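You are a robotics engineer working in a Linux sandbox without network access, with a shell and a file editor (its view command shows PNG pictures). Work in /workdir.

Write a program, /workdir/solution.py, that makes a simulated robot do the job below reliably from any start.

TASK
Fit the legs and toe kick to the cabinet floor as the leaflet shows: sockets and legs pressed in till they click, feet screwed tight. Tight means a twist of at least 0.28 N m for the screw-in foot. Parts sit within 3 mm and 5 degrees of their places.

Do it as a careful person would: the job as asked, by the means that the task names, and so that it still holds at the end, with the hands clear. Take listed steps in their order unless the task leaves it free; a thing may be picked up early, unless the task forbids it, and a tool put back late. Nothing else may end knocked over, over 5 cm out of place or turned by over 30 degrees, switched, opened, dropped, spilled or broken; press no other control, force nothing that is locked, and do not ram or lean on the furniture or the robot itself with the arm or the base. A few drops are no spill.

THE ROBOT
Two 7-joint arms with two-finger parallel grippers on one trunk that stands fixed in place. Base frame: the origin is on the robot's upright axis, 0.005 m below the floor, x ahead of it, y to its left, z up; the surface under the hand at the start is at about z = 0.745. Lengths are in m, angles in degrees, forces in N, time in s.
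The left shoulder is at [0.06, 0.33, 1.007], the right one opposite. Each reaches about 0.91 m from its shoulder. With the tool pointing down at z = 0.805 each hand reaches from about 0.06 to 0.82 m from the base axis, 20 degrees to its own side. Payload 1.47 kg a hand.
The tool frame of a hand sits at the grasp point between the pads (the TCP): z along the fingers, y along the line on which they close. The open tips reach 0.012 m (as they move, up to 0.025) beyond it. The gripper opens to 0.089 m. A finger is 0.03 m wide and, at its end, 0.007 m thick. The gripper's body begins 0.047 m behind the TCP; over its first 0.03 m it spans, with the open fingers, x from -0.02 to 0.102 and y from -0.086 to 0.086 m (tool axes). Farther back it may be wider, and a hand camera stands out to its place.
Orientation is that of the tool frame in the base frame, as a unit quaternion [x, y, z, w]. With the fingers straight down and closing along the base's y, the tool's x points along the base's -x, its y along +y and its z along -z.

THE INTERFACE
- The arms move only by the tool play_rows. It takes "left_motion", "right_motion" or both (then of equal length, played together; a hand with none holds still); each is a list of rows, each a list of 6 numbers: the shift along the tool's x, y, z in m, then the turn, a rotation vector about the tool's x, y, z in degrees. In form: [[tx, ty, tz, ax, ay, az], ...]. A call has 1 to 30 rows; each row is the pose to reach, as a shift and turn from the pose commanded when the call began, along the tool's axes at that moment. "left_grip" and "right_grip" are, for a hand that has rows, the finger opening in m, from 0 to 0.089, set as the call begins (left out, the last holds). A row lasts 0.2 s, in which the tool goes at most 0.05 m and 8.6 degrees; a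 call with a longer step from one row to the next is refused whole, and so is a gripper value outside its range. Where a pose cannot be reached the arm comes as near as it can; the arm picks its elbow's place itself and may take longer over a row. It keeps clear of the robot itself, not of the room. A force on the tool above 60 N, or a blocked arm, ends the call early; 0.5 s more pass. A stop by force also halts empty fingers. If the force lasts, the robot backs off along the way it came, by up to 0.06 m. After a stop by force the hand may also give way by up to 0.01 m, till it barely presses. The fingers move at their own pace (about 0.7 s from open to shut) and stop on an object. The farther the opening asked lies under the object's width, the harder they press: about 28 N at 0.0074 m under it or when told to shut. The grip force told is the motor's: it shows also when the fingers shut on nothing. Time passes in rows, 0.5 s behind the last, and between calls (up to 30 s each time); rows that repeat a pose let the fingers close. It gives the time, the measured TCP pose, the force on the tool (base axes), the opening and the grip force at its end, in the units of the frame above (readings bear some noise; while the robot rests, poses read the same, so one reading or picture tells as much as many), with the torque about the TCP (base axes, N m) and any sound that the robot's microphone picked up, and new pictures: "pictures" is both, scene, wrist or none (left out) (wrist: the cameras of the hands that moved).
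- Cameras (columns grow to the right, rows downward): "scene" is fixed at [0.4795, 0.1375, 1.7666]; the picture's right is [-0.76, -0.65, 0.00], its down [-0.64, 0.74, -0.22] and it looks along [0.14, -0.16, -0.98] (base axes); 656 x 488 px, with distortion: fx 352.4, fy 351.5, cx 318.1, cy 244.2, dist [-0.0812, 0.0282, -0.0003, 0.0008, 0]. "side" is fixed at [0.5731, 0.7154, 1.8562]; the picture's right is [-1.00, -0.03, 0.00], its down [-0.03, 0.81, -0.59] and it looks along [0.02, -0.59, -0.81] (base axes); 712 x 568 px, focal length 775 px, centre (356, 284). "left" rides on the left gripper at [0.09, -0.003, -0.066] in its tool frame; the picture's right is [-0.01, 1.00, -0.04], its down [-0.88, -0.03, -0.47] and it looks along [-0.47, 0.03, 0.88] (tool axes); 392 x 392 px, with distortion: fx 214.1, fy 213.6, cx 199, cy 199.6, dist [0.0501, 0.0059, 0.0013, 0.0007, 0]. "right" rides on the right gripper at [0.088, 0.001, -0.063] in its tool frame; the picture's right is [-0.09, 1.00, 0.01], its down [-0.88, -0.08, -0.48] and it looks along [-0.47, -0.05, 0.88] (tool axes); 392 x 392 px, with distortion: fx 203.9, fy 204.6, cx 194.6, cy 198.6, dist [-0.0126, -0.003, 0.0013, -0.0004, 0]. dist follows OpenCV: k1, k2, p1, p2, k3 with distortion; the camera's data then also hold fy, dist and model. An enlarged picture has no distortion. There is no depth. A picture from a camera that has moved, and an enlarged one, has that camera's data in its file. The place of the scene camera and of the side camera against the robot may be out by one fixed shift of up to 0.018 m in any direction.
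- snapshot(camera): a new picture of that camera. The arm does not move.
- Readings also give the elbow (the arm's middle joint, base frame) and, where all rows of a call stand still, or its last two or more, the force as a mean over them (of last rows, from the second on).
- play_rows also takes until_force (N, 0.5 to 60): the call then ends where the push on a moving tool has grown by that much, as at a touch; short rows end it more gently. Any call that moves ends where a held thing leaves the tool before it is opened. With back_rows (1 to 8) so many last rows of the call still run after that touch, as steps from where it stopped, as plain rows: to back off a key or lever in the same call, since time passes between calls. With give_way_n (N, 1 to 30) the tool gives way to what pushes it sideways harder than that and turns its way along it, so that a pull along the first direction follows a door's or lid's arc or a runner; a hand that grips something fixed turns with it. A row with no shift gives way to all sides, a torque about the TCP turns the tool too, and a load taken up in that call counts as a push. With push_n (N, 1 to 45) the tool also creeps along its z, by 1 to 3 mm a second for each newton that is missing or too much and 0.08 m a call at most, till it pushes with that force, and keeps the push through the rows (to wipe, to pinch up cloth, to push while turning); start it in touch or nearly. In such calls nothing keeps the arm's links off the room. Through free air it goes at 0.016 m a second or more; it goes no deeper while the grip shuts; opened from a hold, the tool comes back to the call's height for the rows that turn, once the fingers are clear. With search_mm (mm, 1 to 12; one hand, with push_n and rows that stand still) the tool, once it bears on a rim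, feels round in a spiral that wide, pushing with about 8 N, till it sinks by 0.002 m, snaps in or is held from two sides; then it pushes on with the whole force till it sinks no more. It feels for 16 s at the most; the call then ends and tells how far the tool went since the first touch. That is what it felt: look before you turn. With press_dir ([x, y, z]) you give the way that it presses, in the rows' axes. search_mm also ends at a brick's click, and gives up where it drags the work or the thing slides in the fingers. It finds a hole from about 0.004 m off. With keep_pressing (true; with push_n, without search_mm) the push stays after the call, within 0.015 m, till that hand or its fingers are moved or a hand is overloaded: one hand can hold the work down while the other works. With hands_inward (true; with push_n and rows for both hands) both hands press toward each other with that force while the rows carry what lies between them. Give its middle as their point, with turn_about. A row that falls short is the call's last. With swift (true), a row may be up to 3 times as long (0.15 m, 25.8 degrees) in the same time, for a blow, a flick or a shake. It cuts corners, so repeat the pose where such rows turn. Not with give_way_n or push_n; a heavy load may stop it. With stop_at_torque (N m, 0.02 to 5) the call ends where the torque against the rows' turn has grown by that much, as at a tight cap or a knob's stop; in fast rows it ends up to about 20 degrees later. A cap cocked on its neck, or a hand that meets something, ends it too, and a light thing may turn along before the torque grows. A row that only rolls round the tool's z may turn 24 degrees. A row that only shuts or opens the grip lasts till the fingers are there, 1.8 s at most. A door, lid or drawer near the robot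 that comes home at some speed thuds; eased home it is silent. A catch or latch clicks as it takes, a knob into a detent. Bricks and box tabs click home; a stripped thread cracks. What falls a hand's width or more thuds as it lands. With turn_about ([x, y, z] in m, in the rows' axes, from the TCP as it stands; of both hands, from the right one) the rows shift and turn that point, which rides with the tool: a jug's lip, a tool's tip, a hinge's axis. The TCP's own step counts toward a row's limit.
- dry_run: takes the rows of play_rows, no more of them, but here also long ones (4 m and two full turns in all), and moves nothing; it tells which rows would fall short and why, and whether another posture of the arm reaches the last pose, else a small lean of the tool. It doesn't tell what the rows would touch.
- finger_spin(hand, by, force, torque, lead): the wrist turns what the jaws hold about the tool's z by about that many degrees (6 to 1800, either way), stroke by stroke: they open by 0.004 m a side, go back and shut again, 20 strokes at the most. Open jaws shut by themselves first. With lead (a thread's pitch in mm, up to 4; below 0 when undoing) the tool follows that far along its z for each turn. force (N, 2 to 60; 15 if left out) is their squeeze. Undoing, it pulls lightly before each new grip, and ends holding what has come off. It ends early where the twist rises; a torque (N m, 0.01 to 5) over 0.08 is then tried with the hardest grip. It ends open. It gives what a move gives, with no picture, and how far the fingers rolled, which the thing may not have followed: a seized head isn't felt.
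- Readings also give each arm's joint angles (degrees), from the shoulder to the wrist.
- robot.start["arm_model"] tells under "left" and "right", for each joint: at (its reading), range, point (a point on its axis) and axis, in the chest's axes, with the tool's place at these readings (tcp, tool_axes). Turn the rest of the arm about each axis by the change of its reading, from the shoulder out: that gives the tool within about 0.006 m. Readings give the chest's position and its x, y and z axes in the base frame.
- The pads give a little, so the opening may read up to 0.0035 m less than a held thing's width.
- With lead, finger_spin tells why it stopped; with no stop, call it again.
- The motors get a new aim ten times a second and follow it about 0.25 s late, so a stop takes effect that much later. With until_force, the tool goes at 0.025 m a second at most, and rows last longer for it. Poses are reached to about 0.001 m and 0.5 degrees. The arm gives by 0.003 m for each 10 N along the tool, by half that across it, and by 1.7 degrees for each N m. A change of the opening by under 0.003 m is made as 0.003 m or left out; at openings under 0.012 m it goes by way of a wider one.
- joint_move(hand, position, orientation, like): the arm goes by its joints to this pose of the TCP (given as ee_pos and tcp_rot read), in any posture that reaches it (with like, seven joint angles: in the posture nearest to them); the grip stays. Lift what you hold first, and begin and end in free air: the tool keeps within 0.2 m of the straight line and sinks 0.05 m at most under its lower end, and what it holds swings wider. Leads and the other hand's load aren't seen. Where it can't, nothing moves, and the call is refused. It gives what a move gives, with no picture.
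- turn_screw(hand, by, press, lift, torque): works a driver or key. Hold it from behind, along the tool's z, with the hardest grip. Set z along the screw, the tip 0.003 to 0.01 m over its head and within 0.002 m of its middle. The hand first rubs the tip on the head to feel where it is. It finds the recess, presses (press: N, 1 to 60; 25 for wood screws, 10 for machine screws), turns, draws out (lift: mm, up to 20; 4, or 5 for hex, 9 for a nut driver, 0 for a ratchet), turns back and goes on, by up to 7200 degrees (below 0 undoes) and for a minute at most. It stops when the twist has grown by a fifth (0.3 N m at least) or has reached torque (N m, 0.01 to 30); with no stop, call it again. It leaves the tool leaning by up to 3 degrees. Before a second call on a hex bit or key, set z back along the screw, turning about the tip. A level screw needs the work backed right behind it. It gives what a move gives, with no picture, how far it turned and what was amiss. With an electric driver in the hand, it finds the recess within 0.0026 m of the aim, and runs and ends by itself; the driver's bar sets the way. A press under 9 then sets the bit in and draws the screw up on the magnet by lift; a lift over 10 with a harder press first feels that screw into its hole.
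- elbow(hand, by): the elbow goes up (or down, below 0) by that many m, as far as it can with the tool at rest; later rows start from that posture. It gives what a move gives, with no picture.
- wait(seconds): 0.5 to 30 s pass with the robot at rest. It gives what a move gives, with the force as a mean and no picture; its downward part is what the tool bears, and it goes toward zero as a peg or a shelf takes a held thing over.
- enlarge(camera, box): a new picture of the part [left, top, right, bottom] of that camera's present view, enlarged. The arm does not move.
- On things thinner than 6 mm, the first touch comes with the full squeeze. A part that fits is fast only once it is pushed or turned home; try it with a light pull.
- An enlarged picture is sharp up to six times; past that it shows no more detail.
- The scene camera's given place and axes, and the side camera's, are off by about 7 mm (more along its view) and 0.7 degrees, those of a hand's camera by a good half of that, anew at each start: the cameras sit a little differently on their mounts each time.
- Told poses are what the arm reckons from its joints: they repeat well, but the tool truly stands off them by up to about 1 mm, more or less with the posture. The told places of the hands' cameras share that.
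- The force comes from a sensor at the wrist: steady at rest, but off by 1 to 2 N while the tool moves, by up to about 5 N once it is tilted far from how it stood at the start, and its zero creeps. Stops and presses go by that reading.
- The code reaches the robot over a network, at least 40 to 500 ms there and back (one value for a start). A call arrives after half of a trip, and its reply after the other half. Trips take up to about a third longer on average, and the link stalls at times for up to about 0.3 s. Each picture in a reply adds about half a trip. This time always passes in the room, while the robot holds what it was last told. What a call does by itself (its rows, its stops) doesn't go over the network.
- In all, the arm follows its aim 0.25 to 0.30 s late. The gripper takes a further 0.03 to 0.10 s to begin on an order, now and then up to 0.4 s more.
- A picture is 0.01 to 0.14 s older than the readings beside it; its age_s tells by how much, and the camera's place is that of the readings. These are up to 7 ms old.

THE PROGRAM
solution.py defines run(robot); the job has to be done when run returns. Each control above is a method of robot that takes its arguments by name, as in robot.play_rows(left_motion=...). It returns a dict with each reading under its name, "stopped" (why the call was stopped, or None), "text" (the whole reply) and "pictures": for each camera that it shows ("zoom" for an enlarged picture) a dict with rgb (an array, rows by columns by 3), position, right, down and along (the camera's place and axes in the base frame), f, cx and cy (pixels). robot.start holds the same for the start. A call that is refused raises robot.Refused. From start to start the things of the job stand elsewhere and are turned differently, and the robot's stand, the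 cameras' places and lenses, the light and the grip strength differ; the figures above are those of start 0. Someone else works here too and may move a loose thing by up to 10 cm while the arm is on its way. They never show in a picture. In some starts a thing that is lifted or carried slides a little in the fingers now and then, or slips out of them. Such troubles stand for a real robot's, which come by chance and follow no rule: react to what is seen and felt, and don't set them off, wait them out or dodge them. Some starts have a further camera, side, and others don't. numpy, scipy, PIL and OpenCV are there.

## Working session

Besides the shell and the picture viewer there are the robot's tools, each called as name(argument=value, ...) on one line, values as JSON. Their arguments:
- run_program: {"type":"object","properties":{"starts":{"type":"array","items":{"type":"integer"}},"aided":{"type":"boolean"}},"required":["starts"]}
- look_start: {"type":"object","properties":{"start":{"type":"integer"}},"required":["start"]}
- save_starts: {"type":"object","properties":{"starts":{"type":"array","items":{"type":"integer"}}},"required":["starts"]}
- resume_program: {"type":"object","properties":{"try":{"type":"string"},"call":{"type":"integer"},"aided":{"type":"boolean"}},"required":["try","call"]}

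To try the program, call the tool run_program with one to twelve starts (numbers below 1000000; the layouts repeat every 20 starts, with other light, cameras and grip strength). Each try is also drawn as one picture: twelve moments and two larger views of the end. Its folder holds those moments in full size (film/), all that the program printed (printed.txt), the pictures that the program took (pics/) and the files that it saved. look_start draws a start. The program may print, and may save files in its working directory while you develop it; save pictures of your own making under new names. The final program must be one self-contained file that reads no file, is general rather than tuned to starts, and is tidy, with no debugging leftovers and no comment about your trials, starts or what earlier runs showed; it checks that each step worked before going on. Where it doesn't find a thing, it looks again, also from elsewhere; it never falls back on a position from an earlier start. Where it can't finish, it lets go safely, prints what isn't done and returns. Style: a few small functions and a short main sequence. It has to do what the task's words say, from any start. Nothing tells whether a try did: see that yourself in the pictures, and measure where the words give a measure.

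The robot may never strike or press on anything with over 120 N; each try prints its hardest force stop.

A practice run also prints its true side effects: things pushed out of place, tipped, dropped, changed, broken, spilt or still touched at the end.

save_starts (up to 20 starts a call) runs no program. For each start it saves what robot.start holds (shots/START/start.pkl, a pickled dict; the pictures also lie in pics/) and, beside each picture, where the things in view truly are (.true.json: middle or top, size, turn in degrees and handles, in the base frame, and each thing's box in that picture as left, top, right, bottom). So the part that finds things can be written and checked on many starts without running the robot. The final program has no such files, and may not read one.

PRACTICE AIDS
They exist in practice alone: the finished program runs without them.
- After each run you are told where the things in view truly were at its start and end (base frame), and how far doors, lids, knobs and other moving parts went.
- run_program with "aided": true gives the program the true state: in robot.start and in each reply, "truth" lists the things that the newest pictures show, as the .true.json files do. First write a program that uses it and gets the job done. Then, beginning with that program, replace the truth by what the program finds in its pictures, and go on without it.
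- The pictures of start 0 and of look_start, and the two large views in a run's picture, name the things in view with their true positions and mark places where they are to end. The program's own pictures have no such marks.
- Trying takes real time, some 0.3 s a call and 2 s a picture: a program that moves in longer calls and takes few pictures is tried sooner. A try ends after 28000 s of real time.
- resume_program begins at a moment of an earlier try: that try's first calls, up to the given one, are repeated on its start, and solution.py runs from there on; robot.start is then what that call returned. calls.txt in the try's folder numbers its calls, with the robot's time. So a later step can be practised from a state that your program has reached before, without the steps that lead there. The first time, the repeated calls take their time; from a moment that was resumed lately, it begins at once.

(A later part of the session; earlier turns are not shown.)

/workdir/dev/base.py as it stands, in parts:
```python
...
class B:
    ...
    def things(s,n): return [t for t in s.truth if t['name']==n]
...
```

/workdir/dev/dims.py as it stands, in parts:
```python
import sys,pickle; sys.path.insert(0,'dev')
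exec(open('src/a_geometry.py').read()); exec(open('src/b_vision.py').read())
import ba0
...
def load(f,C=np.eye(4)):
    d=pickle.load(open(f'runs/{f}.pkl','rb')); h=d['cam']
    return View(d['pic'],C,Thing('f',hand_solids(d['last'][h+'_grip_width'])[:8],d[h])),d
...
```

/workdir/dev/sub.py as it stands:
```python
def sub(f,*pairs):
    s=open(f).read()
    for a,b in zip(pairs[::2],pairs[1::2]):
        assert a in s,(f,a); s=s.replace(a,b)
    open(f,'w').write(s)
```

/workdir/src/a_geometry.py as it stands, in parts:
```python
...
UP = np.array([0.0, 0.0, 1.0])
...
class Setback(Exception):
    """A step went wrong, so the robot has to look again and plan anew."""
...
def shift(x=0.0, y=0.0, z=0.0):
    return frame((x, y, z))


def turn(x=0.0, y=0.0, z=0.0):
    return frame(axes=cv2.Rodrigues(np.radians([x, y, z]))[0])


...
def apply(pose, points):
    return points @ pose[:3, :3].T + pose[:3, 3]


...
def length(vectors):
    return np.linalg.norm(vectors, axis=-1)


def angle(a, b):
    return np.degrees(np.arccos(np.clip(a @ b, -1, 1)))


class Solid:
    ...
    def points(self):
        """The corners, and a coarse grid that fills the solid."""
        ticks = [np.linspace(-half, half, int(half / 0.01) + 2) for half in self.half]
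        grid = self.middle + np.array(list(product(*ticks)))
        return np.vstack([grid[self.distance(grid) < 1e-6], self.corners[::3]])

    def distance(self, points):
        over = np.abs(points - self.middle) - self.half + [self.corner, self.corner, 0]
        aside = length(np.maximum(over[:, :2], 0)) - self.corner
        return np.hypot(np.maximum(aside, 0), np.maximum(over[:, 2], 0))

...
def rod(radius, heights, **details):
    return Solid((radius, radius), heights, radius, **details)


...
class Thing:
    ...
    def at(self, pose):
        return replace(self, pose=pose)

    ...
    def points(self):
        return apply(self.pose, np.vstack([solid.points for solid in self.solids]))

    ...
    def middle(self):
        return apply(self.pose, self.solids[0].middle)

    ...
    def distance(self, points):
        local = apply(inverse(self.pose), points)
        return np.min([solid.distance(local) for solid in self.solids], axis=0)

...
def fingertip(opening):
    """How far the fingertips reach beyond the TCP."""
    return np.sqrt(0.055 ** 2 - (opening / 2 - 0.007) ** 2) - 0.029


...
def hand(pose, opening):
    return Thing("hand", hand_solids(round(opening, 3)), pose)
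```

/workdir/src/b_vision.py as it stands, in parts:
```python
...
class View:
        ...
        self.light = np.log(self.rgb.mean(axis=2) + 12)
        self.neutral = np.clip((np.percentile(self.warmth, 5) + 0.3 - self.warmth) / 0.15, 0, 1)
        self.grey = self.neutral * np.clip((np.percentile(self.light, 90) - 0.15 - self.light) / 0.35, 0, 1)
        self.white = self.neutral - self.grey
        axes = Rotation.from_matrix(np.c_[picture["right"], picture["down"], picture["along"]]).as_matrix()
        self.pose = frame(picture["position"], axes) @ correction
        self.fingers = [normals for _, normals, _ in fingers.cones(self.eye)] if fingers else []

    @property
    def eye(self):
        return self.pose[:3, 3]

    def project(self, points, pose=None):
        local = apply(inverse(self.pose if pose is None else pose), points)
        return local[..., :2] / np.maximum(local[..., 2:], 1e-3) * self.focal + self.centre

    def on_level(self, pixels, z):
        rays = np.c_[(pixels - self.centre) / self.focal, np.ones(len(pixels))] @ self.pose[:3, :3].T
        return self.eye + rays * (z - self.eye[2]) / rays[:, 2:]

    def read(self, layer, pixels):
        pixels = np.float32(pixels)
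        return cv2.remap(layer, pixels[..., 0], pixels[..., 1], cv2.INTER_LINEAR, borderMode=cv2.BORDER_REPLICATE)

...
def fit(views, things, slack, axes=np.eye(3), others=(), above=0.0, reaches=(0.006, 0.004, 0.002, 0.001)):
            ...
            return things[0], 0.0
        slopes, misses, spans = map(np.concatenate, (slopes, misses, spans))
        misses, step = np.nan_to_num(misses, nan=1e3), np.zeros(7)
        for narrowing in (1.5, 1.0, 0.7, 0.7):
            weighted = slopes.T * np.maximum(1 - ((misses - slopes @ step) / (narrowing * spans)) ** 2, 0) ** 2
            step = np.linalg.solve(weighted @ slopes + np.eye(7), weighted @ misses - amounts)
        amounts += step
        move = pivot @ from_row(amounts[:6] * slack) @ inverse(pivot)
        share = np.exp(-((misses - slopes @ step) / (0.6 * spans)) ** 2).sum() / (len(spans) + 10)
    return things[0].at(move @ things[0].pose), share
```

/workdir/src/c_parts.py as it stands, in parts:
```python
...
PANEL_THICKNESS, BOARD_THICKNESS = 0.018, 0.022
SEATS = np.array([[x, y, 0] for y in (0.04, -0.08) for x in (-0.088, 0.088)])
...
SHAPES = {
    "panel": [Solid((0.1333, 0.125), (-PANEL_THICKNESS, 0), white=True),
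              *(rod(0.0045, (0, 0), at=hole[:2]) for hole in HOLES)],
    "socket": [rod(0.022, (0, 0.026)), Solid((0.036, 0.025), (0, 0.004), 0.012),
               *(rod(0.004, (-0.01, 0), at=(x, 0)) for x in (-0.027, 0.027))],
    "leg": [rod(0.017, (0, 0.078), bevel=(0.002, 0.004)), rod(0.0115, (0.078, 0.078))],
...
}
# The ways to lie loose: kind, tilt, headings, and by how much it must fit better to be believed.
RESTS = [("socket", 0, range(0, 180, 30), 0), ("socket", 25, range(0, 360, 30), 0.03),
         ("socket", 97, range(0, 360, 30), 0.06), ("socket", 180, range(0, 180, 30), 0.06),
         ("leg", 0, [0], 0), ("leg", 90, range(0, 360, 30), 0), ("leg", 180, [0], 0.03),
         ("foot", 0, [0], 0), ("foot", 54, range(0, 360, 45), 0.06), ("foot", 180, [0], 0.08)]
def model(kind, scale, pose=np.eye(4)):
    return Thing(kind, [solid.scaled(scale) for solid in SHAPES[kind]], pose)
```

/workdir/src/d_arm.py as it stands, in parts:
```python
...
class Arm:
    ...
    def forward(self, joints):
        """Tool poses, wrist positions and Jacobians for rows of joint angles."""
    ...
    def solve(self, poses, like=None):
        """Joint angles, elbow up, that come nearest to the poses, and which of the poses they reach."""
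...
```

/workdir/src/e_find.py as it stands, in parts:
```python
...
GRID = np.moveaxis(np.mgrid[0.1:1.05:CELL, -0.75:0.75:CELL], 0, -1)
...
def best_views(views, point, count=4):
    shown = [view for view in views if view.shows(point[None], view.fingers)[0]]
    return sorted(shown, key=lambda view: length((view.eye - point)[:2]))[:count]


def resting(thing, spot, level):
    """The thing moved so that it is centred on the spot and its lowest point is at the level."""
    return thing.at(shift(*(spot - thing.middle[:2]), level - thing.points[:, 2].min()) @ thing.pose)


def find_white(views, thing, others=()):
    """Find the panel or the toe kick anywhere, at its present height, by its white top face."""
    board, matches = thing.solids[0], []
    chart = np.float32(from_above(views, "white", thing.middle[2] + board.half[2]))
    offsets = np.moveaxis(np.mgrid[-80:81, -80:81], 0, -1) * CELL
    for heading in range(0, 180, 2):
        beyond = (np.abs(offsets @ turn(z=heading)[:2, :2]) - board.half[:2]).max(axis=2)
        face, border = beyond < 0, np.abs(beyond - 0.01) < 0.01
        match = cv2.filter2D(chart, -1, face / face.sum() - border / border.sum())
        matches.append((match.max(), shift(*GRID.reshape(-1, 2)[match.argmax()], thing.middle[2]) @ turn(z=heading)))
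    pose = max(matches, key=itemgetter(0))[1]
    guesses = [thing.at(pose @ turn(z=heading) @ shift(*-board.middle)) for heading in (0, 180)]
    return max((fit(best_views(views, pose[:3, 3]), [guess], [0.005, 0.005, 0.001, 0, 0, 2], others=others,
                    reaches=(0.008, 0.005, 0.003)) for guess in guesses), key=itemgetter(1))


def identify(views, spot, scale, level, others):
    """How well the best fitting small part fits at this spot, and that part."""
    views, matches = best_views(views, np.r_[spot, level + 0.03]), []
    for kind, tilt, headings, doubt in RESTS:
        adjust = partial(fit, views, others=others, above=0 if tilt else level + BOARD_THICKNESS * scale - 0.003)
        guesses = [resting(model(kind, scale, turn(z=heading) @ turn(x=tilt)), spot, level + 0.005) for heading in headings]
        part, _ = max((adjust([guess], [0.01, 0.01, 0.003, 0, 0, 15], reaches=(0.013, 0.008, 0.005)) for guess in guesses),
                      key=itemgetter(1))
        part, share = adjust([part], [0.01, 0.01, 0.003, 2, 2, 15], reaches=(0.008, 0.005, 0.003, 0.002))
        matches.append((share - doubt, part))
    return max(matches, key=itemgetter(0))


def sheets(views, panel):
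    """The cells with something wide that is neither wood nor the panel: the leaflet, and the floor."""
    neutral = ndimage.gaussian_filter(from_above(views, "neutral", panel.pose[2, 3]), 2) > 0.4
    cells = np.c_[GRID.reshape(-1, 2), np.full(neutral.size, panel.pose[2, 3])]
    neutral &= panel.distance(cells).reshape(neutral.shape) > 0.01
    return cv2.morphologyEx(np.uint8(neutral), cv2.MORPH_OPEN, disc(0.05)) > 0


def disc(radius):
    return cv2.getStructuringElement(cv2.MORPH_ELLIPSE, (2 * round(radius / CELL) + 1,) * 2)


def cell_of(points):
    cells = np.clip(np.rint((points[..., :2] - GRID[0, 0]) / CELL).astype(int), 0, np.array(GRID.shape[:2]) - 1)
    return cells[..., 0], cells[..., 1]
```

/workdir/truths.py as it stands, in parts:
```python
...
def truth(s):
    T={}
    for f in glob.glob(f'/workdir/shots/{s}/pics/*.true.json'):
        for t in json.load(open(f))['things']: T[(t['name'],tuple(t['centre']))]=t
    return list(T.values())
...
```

View /workdir/v/a.png

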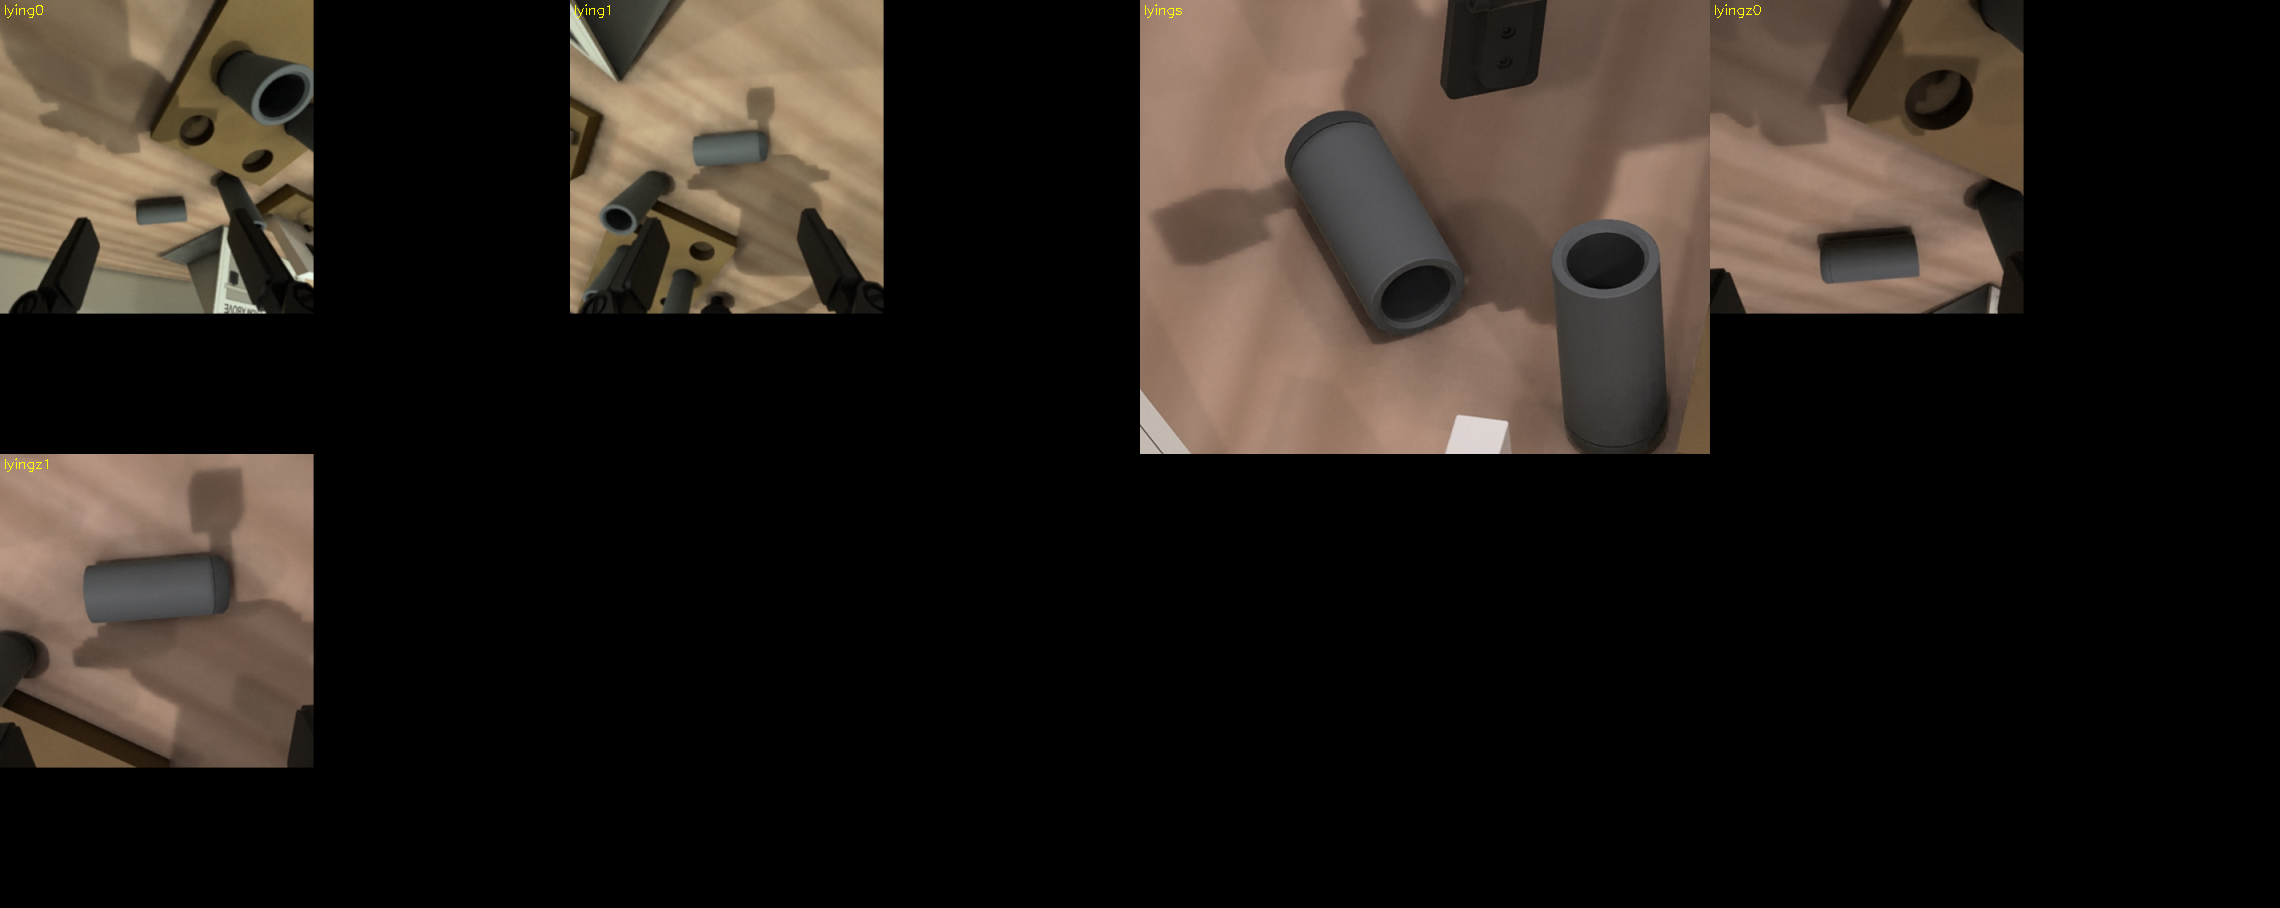

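```bash
cd /workdir && sed -n '/^def run/,$p' runs/013_start0/solution.py | tail -32 | cut -c1-260; tail -22 runs/013_start0/printed.txt | cut -c1-200
```

```text
def run(robot):
    b=B(robot); b.n=10; J=lambda h,T:jm(b,h,T,S0); h='right'
    def tr(): b.shot(h,'t'); print([(t['centre'],t['yaw'],t['tilt']) for t in b.things('screw-in foot')+b.things('cabinet floor panel') if t['centre'][1]>-0.15])
    J('right',down([0.45,-0.35,0.98],180))
    for (x,y),(sx,sy) in zip([(0.465,0.194)],SEATS0[3:]):
        J('left',down([x,y,0.87],176)); b.move('left',down([x,y,0.799],176),step=0.02,hold=1,grip=0.07); b.grip('left',0)
        b.move('left',down([x,y,0.87],176)); J('left',down([sx,sy,0.87],89.75)); lower(b,'left',sx,sy,0.808,89.75,0.785,10)
        press(b,'left'); b.grip('left',0.06); up(b,'left',0.88)
    J('left',down([0.4,0.35,0.98],30))
    for i,((x,y,top),(sx,sy)) in enumerate(zip([(0.581,-0.273,0.829)],SEATS0[3:])):
        J('right',down([x,y,0.94],180)); b.move('right',down([x,y,top-0.010],180),step=0.02,hold=1,grip=0.06); b.grip('right',0)
        up(b,'right',0.94); J('right',down([sx,sy,0.94],180))
        lower(b,'right',sx,sy,0.865,180,0.83)
        b.grip('right',0.05); up(b,'right',0.885); b.grip('right',0.0); lower(b,'right',sx,sy,0.88,180,0.86,3); press(b,'right'); up(b,'right',0.94)
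    for i,((x,y,top),(sx,sy)) in enumerate(zip([(0.51,-0.265,0.790)],[SEATS0[3],SEATS0[2]])):
        J(h,down([x,y,0.94],180)); b.move(h,down([x,y,top+0.06],180),grip=0.075); b.move(h,down([x,y,top+0.006],180),step=0.02,hold=1); b.grip(h,0,show=True)
        up(b,h,0.94); J(h,down([sx,sy,0.94],180)); up(b,h,0.905); b.shot(h,f'fover{i}',[70,110,330,370])
        lower(b,h,sx,sy,0.897,180,0.865); tr()

        def st(r): print(r[h+'_ee_pos'],r[h+'_moment'][2],r[h+'_ft_force'],r[h+'_joint angles'][6],r[h+'_grip_width'],r.get('heard'),(r['stopped'] or '')[:70])
        st(b.last)
        for k in range(6):
            b.grip(h,0.068); a=-165-b.last[h+'_joint angles'][6]; b.rows(h,[[0,0,0,0,0,a*j/15] for j in range(1,16)]); st(b.grip(h,0))
            r=b.rows(h,[[0,0,0.0041*j*10/360,0,0,10*j] for j in range(1,31)],stop_at_torque=0.12); st(r); tr()
            if r['stopped']: break
        st(b.rows(h,[Z]*8,push_n=20,give_way_n=3,keep_pressing=True))
        for k in range(14):
            r=b.rows(h,[[0,0,0,0,0,2]]*2,push_n=20,keep_pressing=True); st(r)
        tr()
        b.grip(h,0.075); up(b,h,0.95); tr()
[([0.431, -0.051, 0.854], -84.0, 0), ([0.521, -0.01, 0.754], 180.0, 0)]
[0.4314, -0.05, 0.8799] -0.01 [-0.2, -0.6, -0.1] -163.6 0.0548 None 
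STOPPED stopped in row 29 (right hand): the torque grew by the amount asked; the commanded pose is now the measured one
[0.431, -0.05, 0.8767] -0.13 [-0.1, -0.3, 0.0] 110.7 0.0548 None stopped in row 29 (right hand): the torque grew by the amount asked; t
[([0.431, -0.051, 0.851], 1.0, 0), ([0.521, -0.01, 0.754], 180.0, 0)]
[0.4313, -0.0497, 0.8766] -0.08 [-2.9, -2.4, 20.6] 110.7 0.0548 None 
[0.4311, -0.0498, 0.8766] 0.15 [-2.4, -2.1, 19.3] 112.2 0.0548 None 
[0.4311, -0.0498, 0.8766] 0.17 [-2.1, -2.1, 19.0] 114.3 0.0548 None 
[0.4312, -0.0498, 0.8766] 0.2 [-2.9, -2.6, 21.1] 116.3 0.0548 None 
[0.4313, -0.0497, 0.8766] 0.21 [-2.1, -1.9, 18.6] 117.9 0.0548 None 
[0.4312, -0.0498, 0.8765] 0.22 [-2.8, -2.5, 21.1] 120.1 0.0548 None 
[0.4313, -0.0497, 0.8765] 0.27 [-3.1, -2.8, 21.0] 122.2 0.0548 None 
[0.4313, -0.0498, 0.8765] 0.24 [-3.1, -2.3, 20.7] 124.1 0.0548 None 
[0.4312, -0.0498, 0.8765] 0.25 [-2.4, -1.8, 19.2] 125.6 0.0548 None 
[0.4312, -0.0498, 0.8764] 0.39 [-2.5, -2.1, 19.4] 127.9 0.0548 None 
[0.4311, -0.0498, 0.8764] 1.27 [-2.3, -3.5, 21.1] 128.1 0.0548 None 
[0.4312, -0.0492, 0.8761] 1.6 [-1.2, -2.7, 18.7] 129.8 0.0548 None 
[0.4314, -0.0488, 0.8758] 1.37 [-2.0, -3.2, 20.2] 132.2 0.0548 None 
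[0.4312, -0.0484, 0.8759] 1.49 [-0.9, -1.3, 17.9] 133.6 0.0545 None 
[0.4313, -0.0483, 0.8757] 1.64 [-1.4, -2.2, 19.8] 135.5 0.0545 None 
[([0.431, -0.051, 0.85], -17.0, 0), ([0.521, -0.01, 0.754], 180.0, 0)]
[([0.431, -0.051, 0.85], -16.0, 0), ([0.521, -0.01, 0.754], 180.0, 0)]
```

```bash
cd /workdir && python3 - <<'E'
import sys; sys.path.insert(0,'dev')
from sub import sub
s=open('src/e_find.py').read()
a,b=s.index('def identify'),s.index('def sheets')
s=s[:a]+'''def nest_level(part):
    """The height below which the part may be hidden in a hole."""
    return part.pose[2, 3] + (0.016 if part.kind in ("leg", "foot") else -0.002) if part.tilt < 8 else 0.0


def identify(views, spot, scale, level, others):
    """The small part that fits best at this spot, and how well it fits."""
    views, matches = best_views(views, np.r_[spot, level + 0.03]), []
    for kind, tilt, headings, doubt in RESTS:
        guesses = [resting(model(kind, scale, turn(z=heading) @ turn(x=tilt)), spot, level + 0.003)
                   for heading in headings]
        adjust = partial(fit, views, others=others, above=nest_level(guesses[0]) - 0.003)
        rough = [adjust([guess], [0.01, 0.01, 0.003, 0, 0, 15], reaches=(0.013, 0.008, 0.005)) for guess in guesses]
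        part = max(rough, key=itemgetter(1))[0]
        for rocking, penalty in ((0, doubt), (2, doubt + 0.05)):
            part, share = adjust([part], [0.01, 0.01, 0.003, rocking, rocking, 15], reaches=(0.006, 0.004, 0.002))
            matches.append((part, share - penalty - (part.bottom < level - 0.006)))
    return max(matches, key=itemgetter(1))


def shows_bore(view, leg):
    """Whether the end of the leg that faces the view is open: its middle is then darker than its rim."""
    radius, end = leg.solids[0].half[0], leg.pose[:3, 2] * leg.solids[0].half[2]
    centre = leg.middle + end * np.sign((view.eye - leg.middle) @ end)
    across = np.cross(view.eye - centre, end)
    line = centre + np.outer(np.linspace(-0.9, 0.9, 19), across / length(across) * radius)
    light = view.read(view.light, view.project(line)[None])[0]
    print("   bore", (light[::2] - light[9]).round(2))
    return min(light[:3].max(), light[-3:].max()) - light[5:-5].mean() > 0.12


'''+s[b:]
s=s.replace('level - thing.points[:, 2].min()','level - thing.bottom')
open('src/e_find.py','w').write(s)
sub('src/b_vision.py','(len(spans) + 10)','(len(spans) + 6 * len(views))')
sub('src/a_geometry.py','''    @property
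    def tilt''','''    @property
    def bottom(self):
        return self.points[:, 2].min()

    @property
    def tilt''')
sub('src/c_parts.py','''# The ways to lie''','''
# home: height in its seat; entry: how far above home it meets the seat; lodged: below this it is surely inside;
# width and reach: where the fingers take it; leans: how far the hand may lean against its axis;
# spins: the turns about its axis after which it looks the same.
Kind = namedtuple("Kind", "home entry lodged width reach leans spins")
KINDS = {
    "socket": Kind(0, 0.01, 0.006, 0.045, 0.008, (0, 15, -15, 30, -30, 45, -45), (0, 180)),
    "leg": Kind(0.004, 0.022, 0.01, 0.034, 0.042, (0, 15, 30, 45, -15, -30, -38, -45, -55, -75, -90, 105, 120, 135),
                range(0, 360, 15)),
    "toe kick": Kind(0, 0.038, 0.004, 0.016, 0.06, (0, 15, 30, 45), (0,)),
    "foot": Kind(0.066, 0.016, 0.0135, 0.0535, 0.022, (0, 15, -15, 30, -30, 45, -45), range(0, 360, 15)),
}

# The ways to lie''')
open('src/c_parts.py','a').write('''

def grasps(kind, scale):
    """The tool poses, in a part's frame, in which it can be held, each with its cost."""
    rules = KINDS[kind]
    spots = [(np.eye(4), 0)]
    if kind == "toe kick":
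        spots = [(shift(x, SHAPES[kind][0].middle[1] * scale) @ turn(z=heading), 600 * abs(x))
                 for x in (0, -0.03, 0.03) for heading in (0, 180)]
    for (spot, cost), lean in product(spots, rules.leans):
        tool = turn(x=180) @ turn(y=lean)
        height = rules.reach * scale + np.abs(tool[2, :3]) @ [0.016, 0, 0.01]
        yield spot @ shift(z=height) @ tool @ shift(z=0.01 - fingertip(rules.width * scale)), cost + abs(lean) / 2


def squared_up(part):
    """The same part; if it is round, spun about its axis so that its y axis is level."""
    if len(KINDS[part.kind].spins) <= 2:
        return part
    return part.at(part.pose @ turn(z=np.degrees(np.arctan2(part.pose[2, 1], part.pose[2, 0]))))
''')
E
cat > src/f_bench.py <<'E'


# ---------------------------------------------------------------- what is where, and how to get at it

HOVER = 0.06
Option = namedtuple("Option", "cost arm tool part")


class Bench:
    """What is known of the table: the panel, the parts in their seats, the loose parts and the leaflet."""

    def __init__(self, pose, scale):
        self.panel, self.scale = model("panel", scale, pose), scale
        self.seated = {}  # (kind, seat number): whether that part is fast
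        self.loose, self.leaflet = [], np.zeros(GRID.shape[:2])

    @property
    def table(self):
        return self.panel.pose[2, 3] - PANEL_THICKNESS * self.scale

    @property
    def fitted(self):
        return [self.home(*place) for place in self.seated]

    def home(self, kind, seat):
        spot = SEATS[:2].mean(axis=0) if kind == "toe kick" else SEATS[seat]
        return model(kind, self.scale, self.panel.pose @ shift(*(spot + KINDS[kind].home * UP) * self.scale))

    def unfinished(self):
        places = [(kind, seat) for kind in KINDS for seat in range(1 if kind == "toe kick" else len(SEATS))]
        return [place for place in places if not self.seated.get(place)]

    def ground(self, spot):
        on_panel = self.panel.distance(np.array([[*spot[:2], self.panel.middle[2]]]))[0] == 0
        return self.panel.pose[2, 3] if on_panel else self.table

    def opening(self, kind):
        return KINDS[kind].width * self.scale + 0.013

    def chart(self, margin, without=None):
        """The height of the highest thing within the margin of each cell."""
        heights = self.table + self.leaflet
        for thing in [self.panel, *self.fitted, *self.loose]:
            for solid in thing.solids if thing is not without else ():
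                corners, footprint = apply(thing.pose, solid.corners), np.zeros(heights.shape)
                cv2.fillConvexPoly(footprint, cv2.convexHull(np.int32(cell_of(corners)[::-1]).T), corners[:, 2].max())
                heights = np.maximum(heights, footprint)
        return cv2.dilate(heights, disc(margin))

    def clearance(self, chart, arm, joints, points):
        """For each row of joint angles, how high the wrist and these points of the tool stay above all things."""
        tools, wrists, _ = arm.forward(joints)
        body = np.hstack([points @ tools[:, :3, :3].transpose(0, 2, 1) + tools[:, None, :3, 3],
                          wrists[:, None] + rod(0.06, (-0.055, 0)).points])
        heights = chart[cell_of(body)]
        bulky = np.r_[points[:, 2] < -0.045, np.ones(body.shape[1] - len(points), bool)]
        heights[:, bulky] = np.maximum(heights[:, bulky], self.table + BOARD_THICKNESS * self.scale) + 0.005
        return (body[..., 2] - heights).min(axis=1)

    def costs(self, arm, tools, opening, without=None):
        """How awkward each tool pose is; infinite where it is out of reach or the hand would hit something."""
        tools = np.array(tools)
        joints, reached = arm.solve(tools)
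        above, reached_above = arm.solve(shift(z=HOVER) @ tools, joints)
        tight, roomy = (self.clearance(self.chart(margin, without), arm, joints, hand(np.eye(4), opening).points) > 0
                        for margin in (0.003, 0.012))
        slack = np.minimum(joints - arm.limits[0], arm.limits[1] - joints)
        costs = np.degrees(np.arccos(np.clip(-tools[:, 2, 2], -1, 1))) ** 2 / 40 + 40 * ~roomy
        costs += np.maximum(20 - slack, 0).sum(axis=1) + np.abs(above - joints).max(axis=1) / 2
        return np.where(reached & reached_above & tight, costs + np.abs(joints[:, 6]) / 20, np.inf)

    def tool_for(self, part, grasp):
        """The tool pose for a grasp, moved up if the fingertips would touch the ground."""
        tool = part.pose @ grasp
        tips = hand(tool, self.opening(part.kind))
        missing = self.ground(part.middle) + 0.004 - replace(tips, solids=tips.solids[:8]).bottom
        upward = tool[2, :3] * [1, 0, 1]
        return tool @ shift(*upward * max(missing, 0) / (upward @ upward))

    def options(self, arms, part, without):
        """The best way to hold the part at its pose, for each arm and grasp that can."""
        ways, best = [], {}
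        for (number, (grasp, cost)), spin in product(enumerate(grasps(part.kind, self.scale)), KINDS[part.kind].spins):
            exact = part.pose @ turn(z=spin) @ grasp
            if angle(exact[:3, 2], -UP) < 57:
                tool = self.tool_for(part, turn(z=spin) @ grasp)
                if tool[2, 3] - exact[2, 3] < 0.0145:
                    ways.append((number, cost + 150 * abs(tool[2, 1]), tool))
        for arm in arms if ways else ():
            costs = self.costs(arm, [tool for *_, tool in ways], self.opening(part.kind), without)
            for (number, extra, tool), cost in zip(ways, costs + 30 * length(part.middle - arm.shoulder)):
                if cost + extra < best.get((arm, number), [np.inf])[0]:
                    best[arm, number] = Option(cost + extra, arm, tool, part)
        return best

    def spare_places(self, part):
        """Poses in which the part can be put down to take it anew: where it is, or on a free part of the panel."""
        spots = [part.middle] if part.bottom < self.table + 0.002 and part.tilt > 8 else []
        spots += [*apply(self.panel.pose, np.outer([-0.02, 0.08, -0.075], [0, self.scale, 0]))]
        tilts = {"leg": (0, 90), "socket": (0,), "foot": (0,)}.get(part.kind, ())
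        chart = self.chart(0.006, part)
        for spot, tilt in product(spots, tilts):
            for heading in range(0, 360, 30 if tilt else 360 if part.kind != "socket" else 90):
                pose = self.panel.pose @ turn(z=heading) @ turn(y=tilt)
                placed = resting(part.at(pose), spot[:2], self.ground(spot))
                if chart[cell_of(placed.points)].max() < placed.bottom + 0.001:
                    yield placed

    def route(self, arms, part):
        """The cost and the first (pick, place) of the best way to a free seat, and the seat if it gets there."""
        def moves(picks, places):
            return [(picks[key].cost + places[key].cost, picks[key], places[key]) for key in picks if key in places]

        picks = self.options(arms, part, part)
        seats = {seat: self.options(arms, self.home(kind, seat), part)
                 for kind, seat in self.unfinished() if kind == part.kind}
        routes = [(*move, seat) for seat, places in seats.items() for move in moves(picks, places)]
        if picks and not routes:
            for spare in self.spare_places(part):
                stops = self.options(arms, spare, part)
                onward = [cost for places in seats.values() for cost, *_ in moves(stops, places)]
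                routes += [(cost + min(onward), *move, None) for cost, *move in moves(picks, stops) if onward]
        return min(routes, key=itemgetter(0), default=None)

    def next_move(self, arms, kind):
        """The awkward parts go first, while there is most room."""
        routes = [self.route(arms, part) for part in self.loose if part.kind == kind]
        if not any(routes):
            raise Setback(f"no {kind} found that can be brought to a free seat")
        return max(filter(None, routes), key=itemgetter(0))[1:]
E
cat > dev/t4.py <<'E'
from off import *
def world(s,rng):
    T=truth(s); g=lambda n:[t for t in T if t['name']==n]; p=g('cabinet floor panel')[0]; sc=p['size'][0]/0.2666
    B=Bench(shift(*p['centre'][:2],p['foot_top_z'][1])@turn(z=p['yaw']),sc)
    for n,k in(('leg socket','socket'),('cabinet leg','leg'),('toe kick','toe kick'),('screw-in foot','foot')):
        for t in g(n):
            yaw=t['yaw']+(rng.uniform(0,360) if k in('leg','foot') else 0); m=model(k,sc,turn(z=yaw)@turn(x=t['tilt'])); P=m.points; c=(P.max(0)+P.min(0))/2
            if k=='toe kick': c=apply(m.pose,np.array([0,0.0132,0.042])*sc)
            B.loose.append(squared_up(m.at(shift(*(t['centre']-c))@m.pose)))
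    class R: start=pickle.load(open(f'shots/{s}/start.pkl','rb'))
    return B,[Arm(R,h) for h in('left','right')]
if __name__=='__main__':
  for s in range(int(sys.argv[1]),int(sys.argv[2])):
    B,arms=world(s,np.random.default_rng(s)); t0=time.time(); out=[]; n=0
    while B.unfinished() and n<22:
        kind=B.unfinished()[0][0]; n+=1
        try: pick,place,seat=B.next_move(arms,kind)
        except Setback: out.append('FAIL-'+kind); B.seated[B.unfinished()[0]]=True; continue
        B.loose.remove(pick.part); a,b=(angle(o.tool[:3,2],-UP) for o in(pick,place))
        out.append(f"{kind[0]}{pick.arm.side[0].upper()}{'~' if seat is None else seat}"+(f"({a:.0f},{b:.0f};{pick.cost+place.cost:.0f})" if a+b>3 else ''))
        if seat is None: B.loose.append(place.part)
        else: B.seated[kind,seat]=True
    print(s,*out,round(time.time()-t0),'s',flush=True)
E
(python3 dev/t4.py 0 10 > /tmp/o1 2>&1 & python3 dev/t4.py 10 20 > /tmp/o2 2>&1; wait; cat /tmp/o1 /tmp/o2)
```

```text
Traceback (most recent call last):
  File "/workdir/dev/t4.py", line 17, in <module>
    try: pick,place,seat=B.next_move(arms,kind)
                         ~~~~~~~~~~~^^^^^^^^^^^
  File "solution.py", line 728, in next_move
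  File "solution.py", line 715, in route
  File "solution.py", line 691, in options
  File "solution.py", line 665, in costs
  File "solution.py", line 413, in solve
    dots = [label for label in range(1, count) if 8 < boxes[label, 4] < 200 and boxes[label, 2:4].max() < 17]
                                         ^^^^^^^^^^^^^^^^^^^^^^^^^^^^^^^^^^^^^^^^^^^^^^^^^^^^^^
ValueError: operands could not be broadcast together with remapped shapes [original->remapped]: (14,3,3)->(14,newaxis,newaxis) (196,3,3)->(196,newaxis,newaxis)  and requested shape (3,3)
Traceback (most recent call last):
  File "/workdir/dev/t4.py", line 17, in <module>
    try: pick,place,seat=B.next_move(arms,kind)
                         ~~~~~~~~~~~^^^^^^^^^^^
  File "solution.py", line 728, in next_move
  File "solution.py", line 715, in route
  File "solution.py", line 691, in options
  File "solution.py", line 665, in costs
  File "solution.py", line 413, in solve
    dots = [label for label in range(1, count) if 8 < boxes[label, 4] < 200 and boxes[label, 2:4].max() < 17]
                                         ^^^^^^^^^^^^^^^^^^^^^^^^^^^^^^^^^^^^^^^^^^^^^^^^^^^^^^
ValueError: operands could not be broadcast together with remapped shapes [original->remapped]: (14,3,3)->(14,newaxis,newaxis) (196,3,3)->(196,newaxis,newaxis)  and requested shape (3,3)
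```

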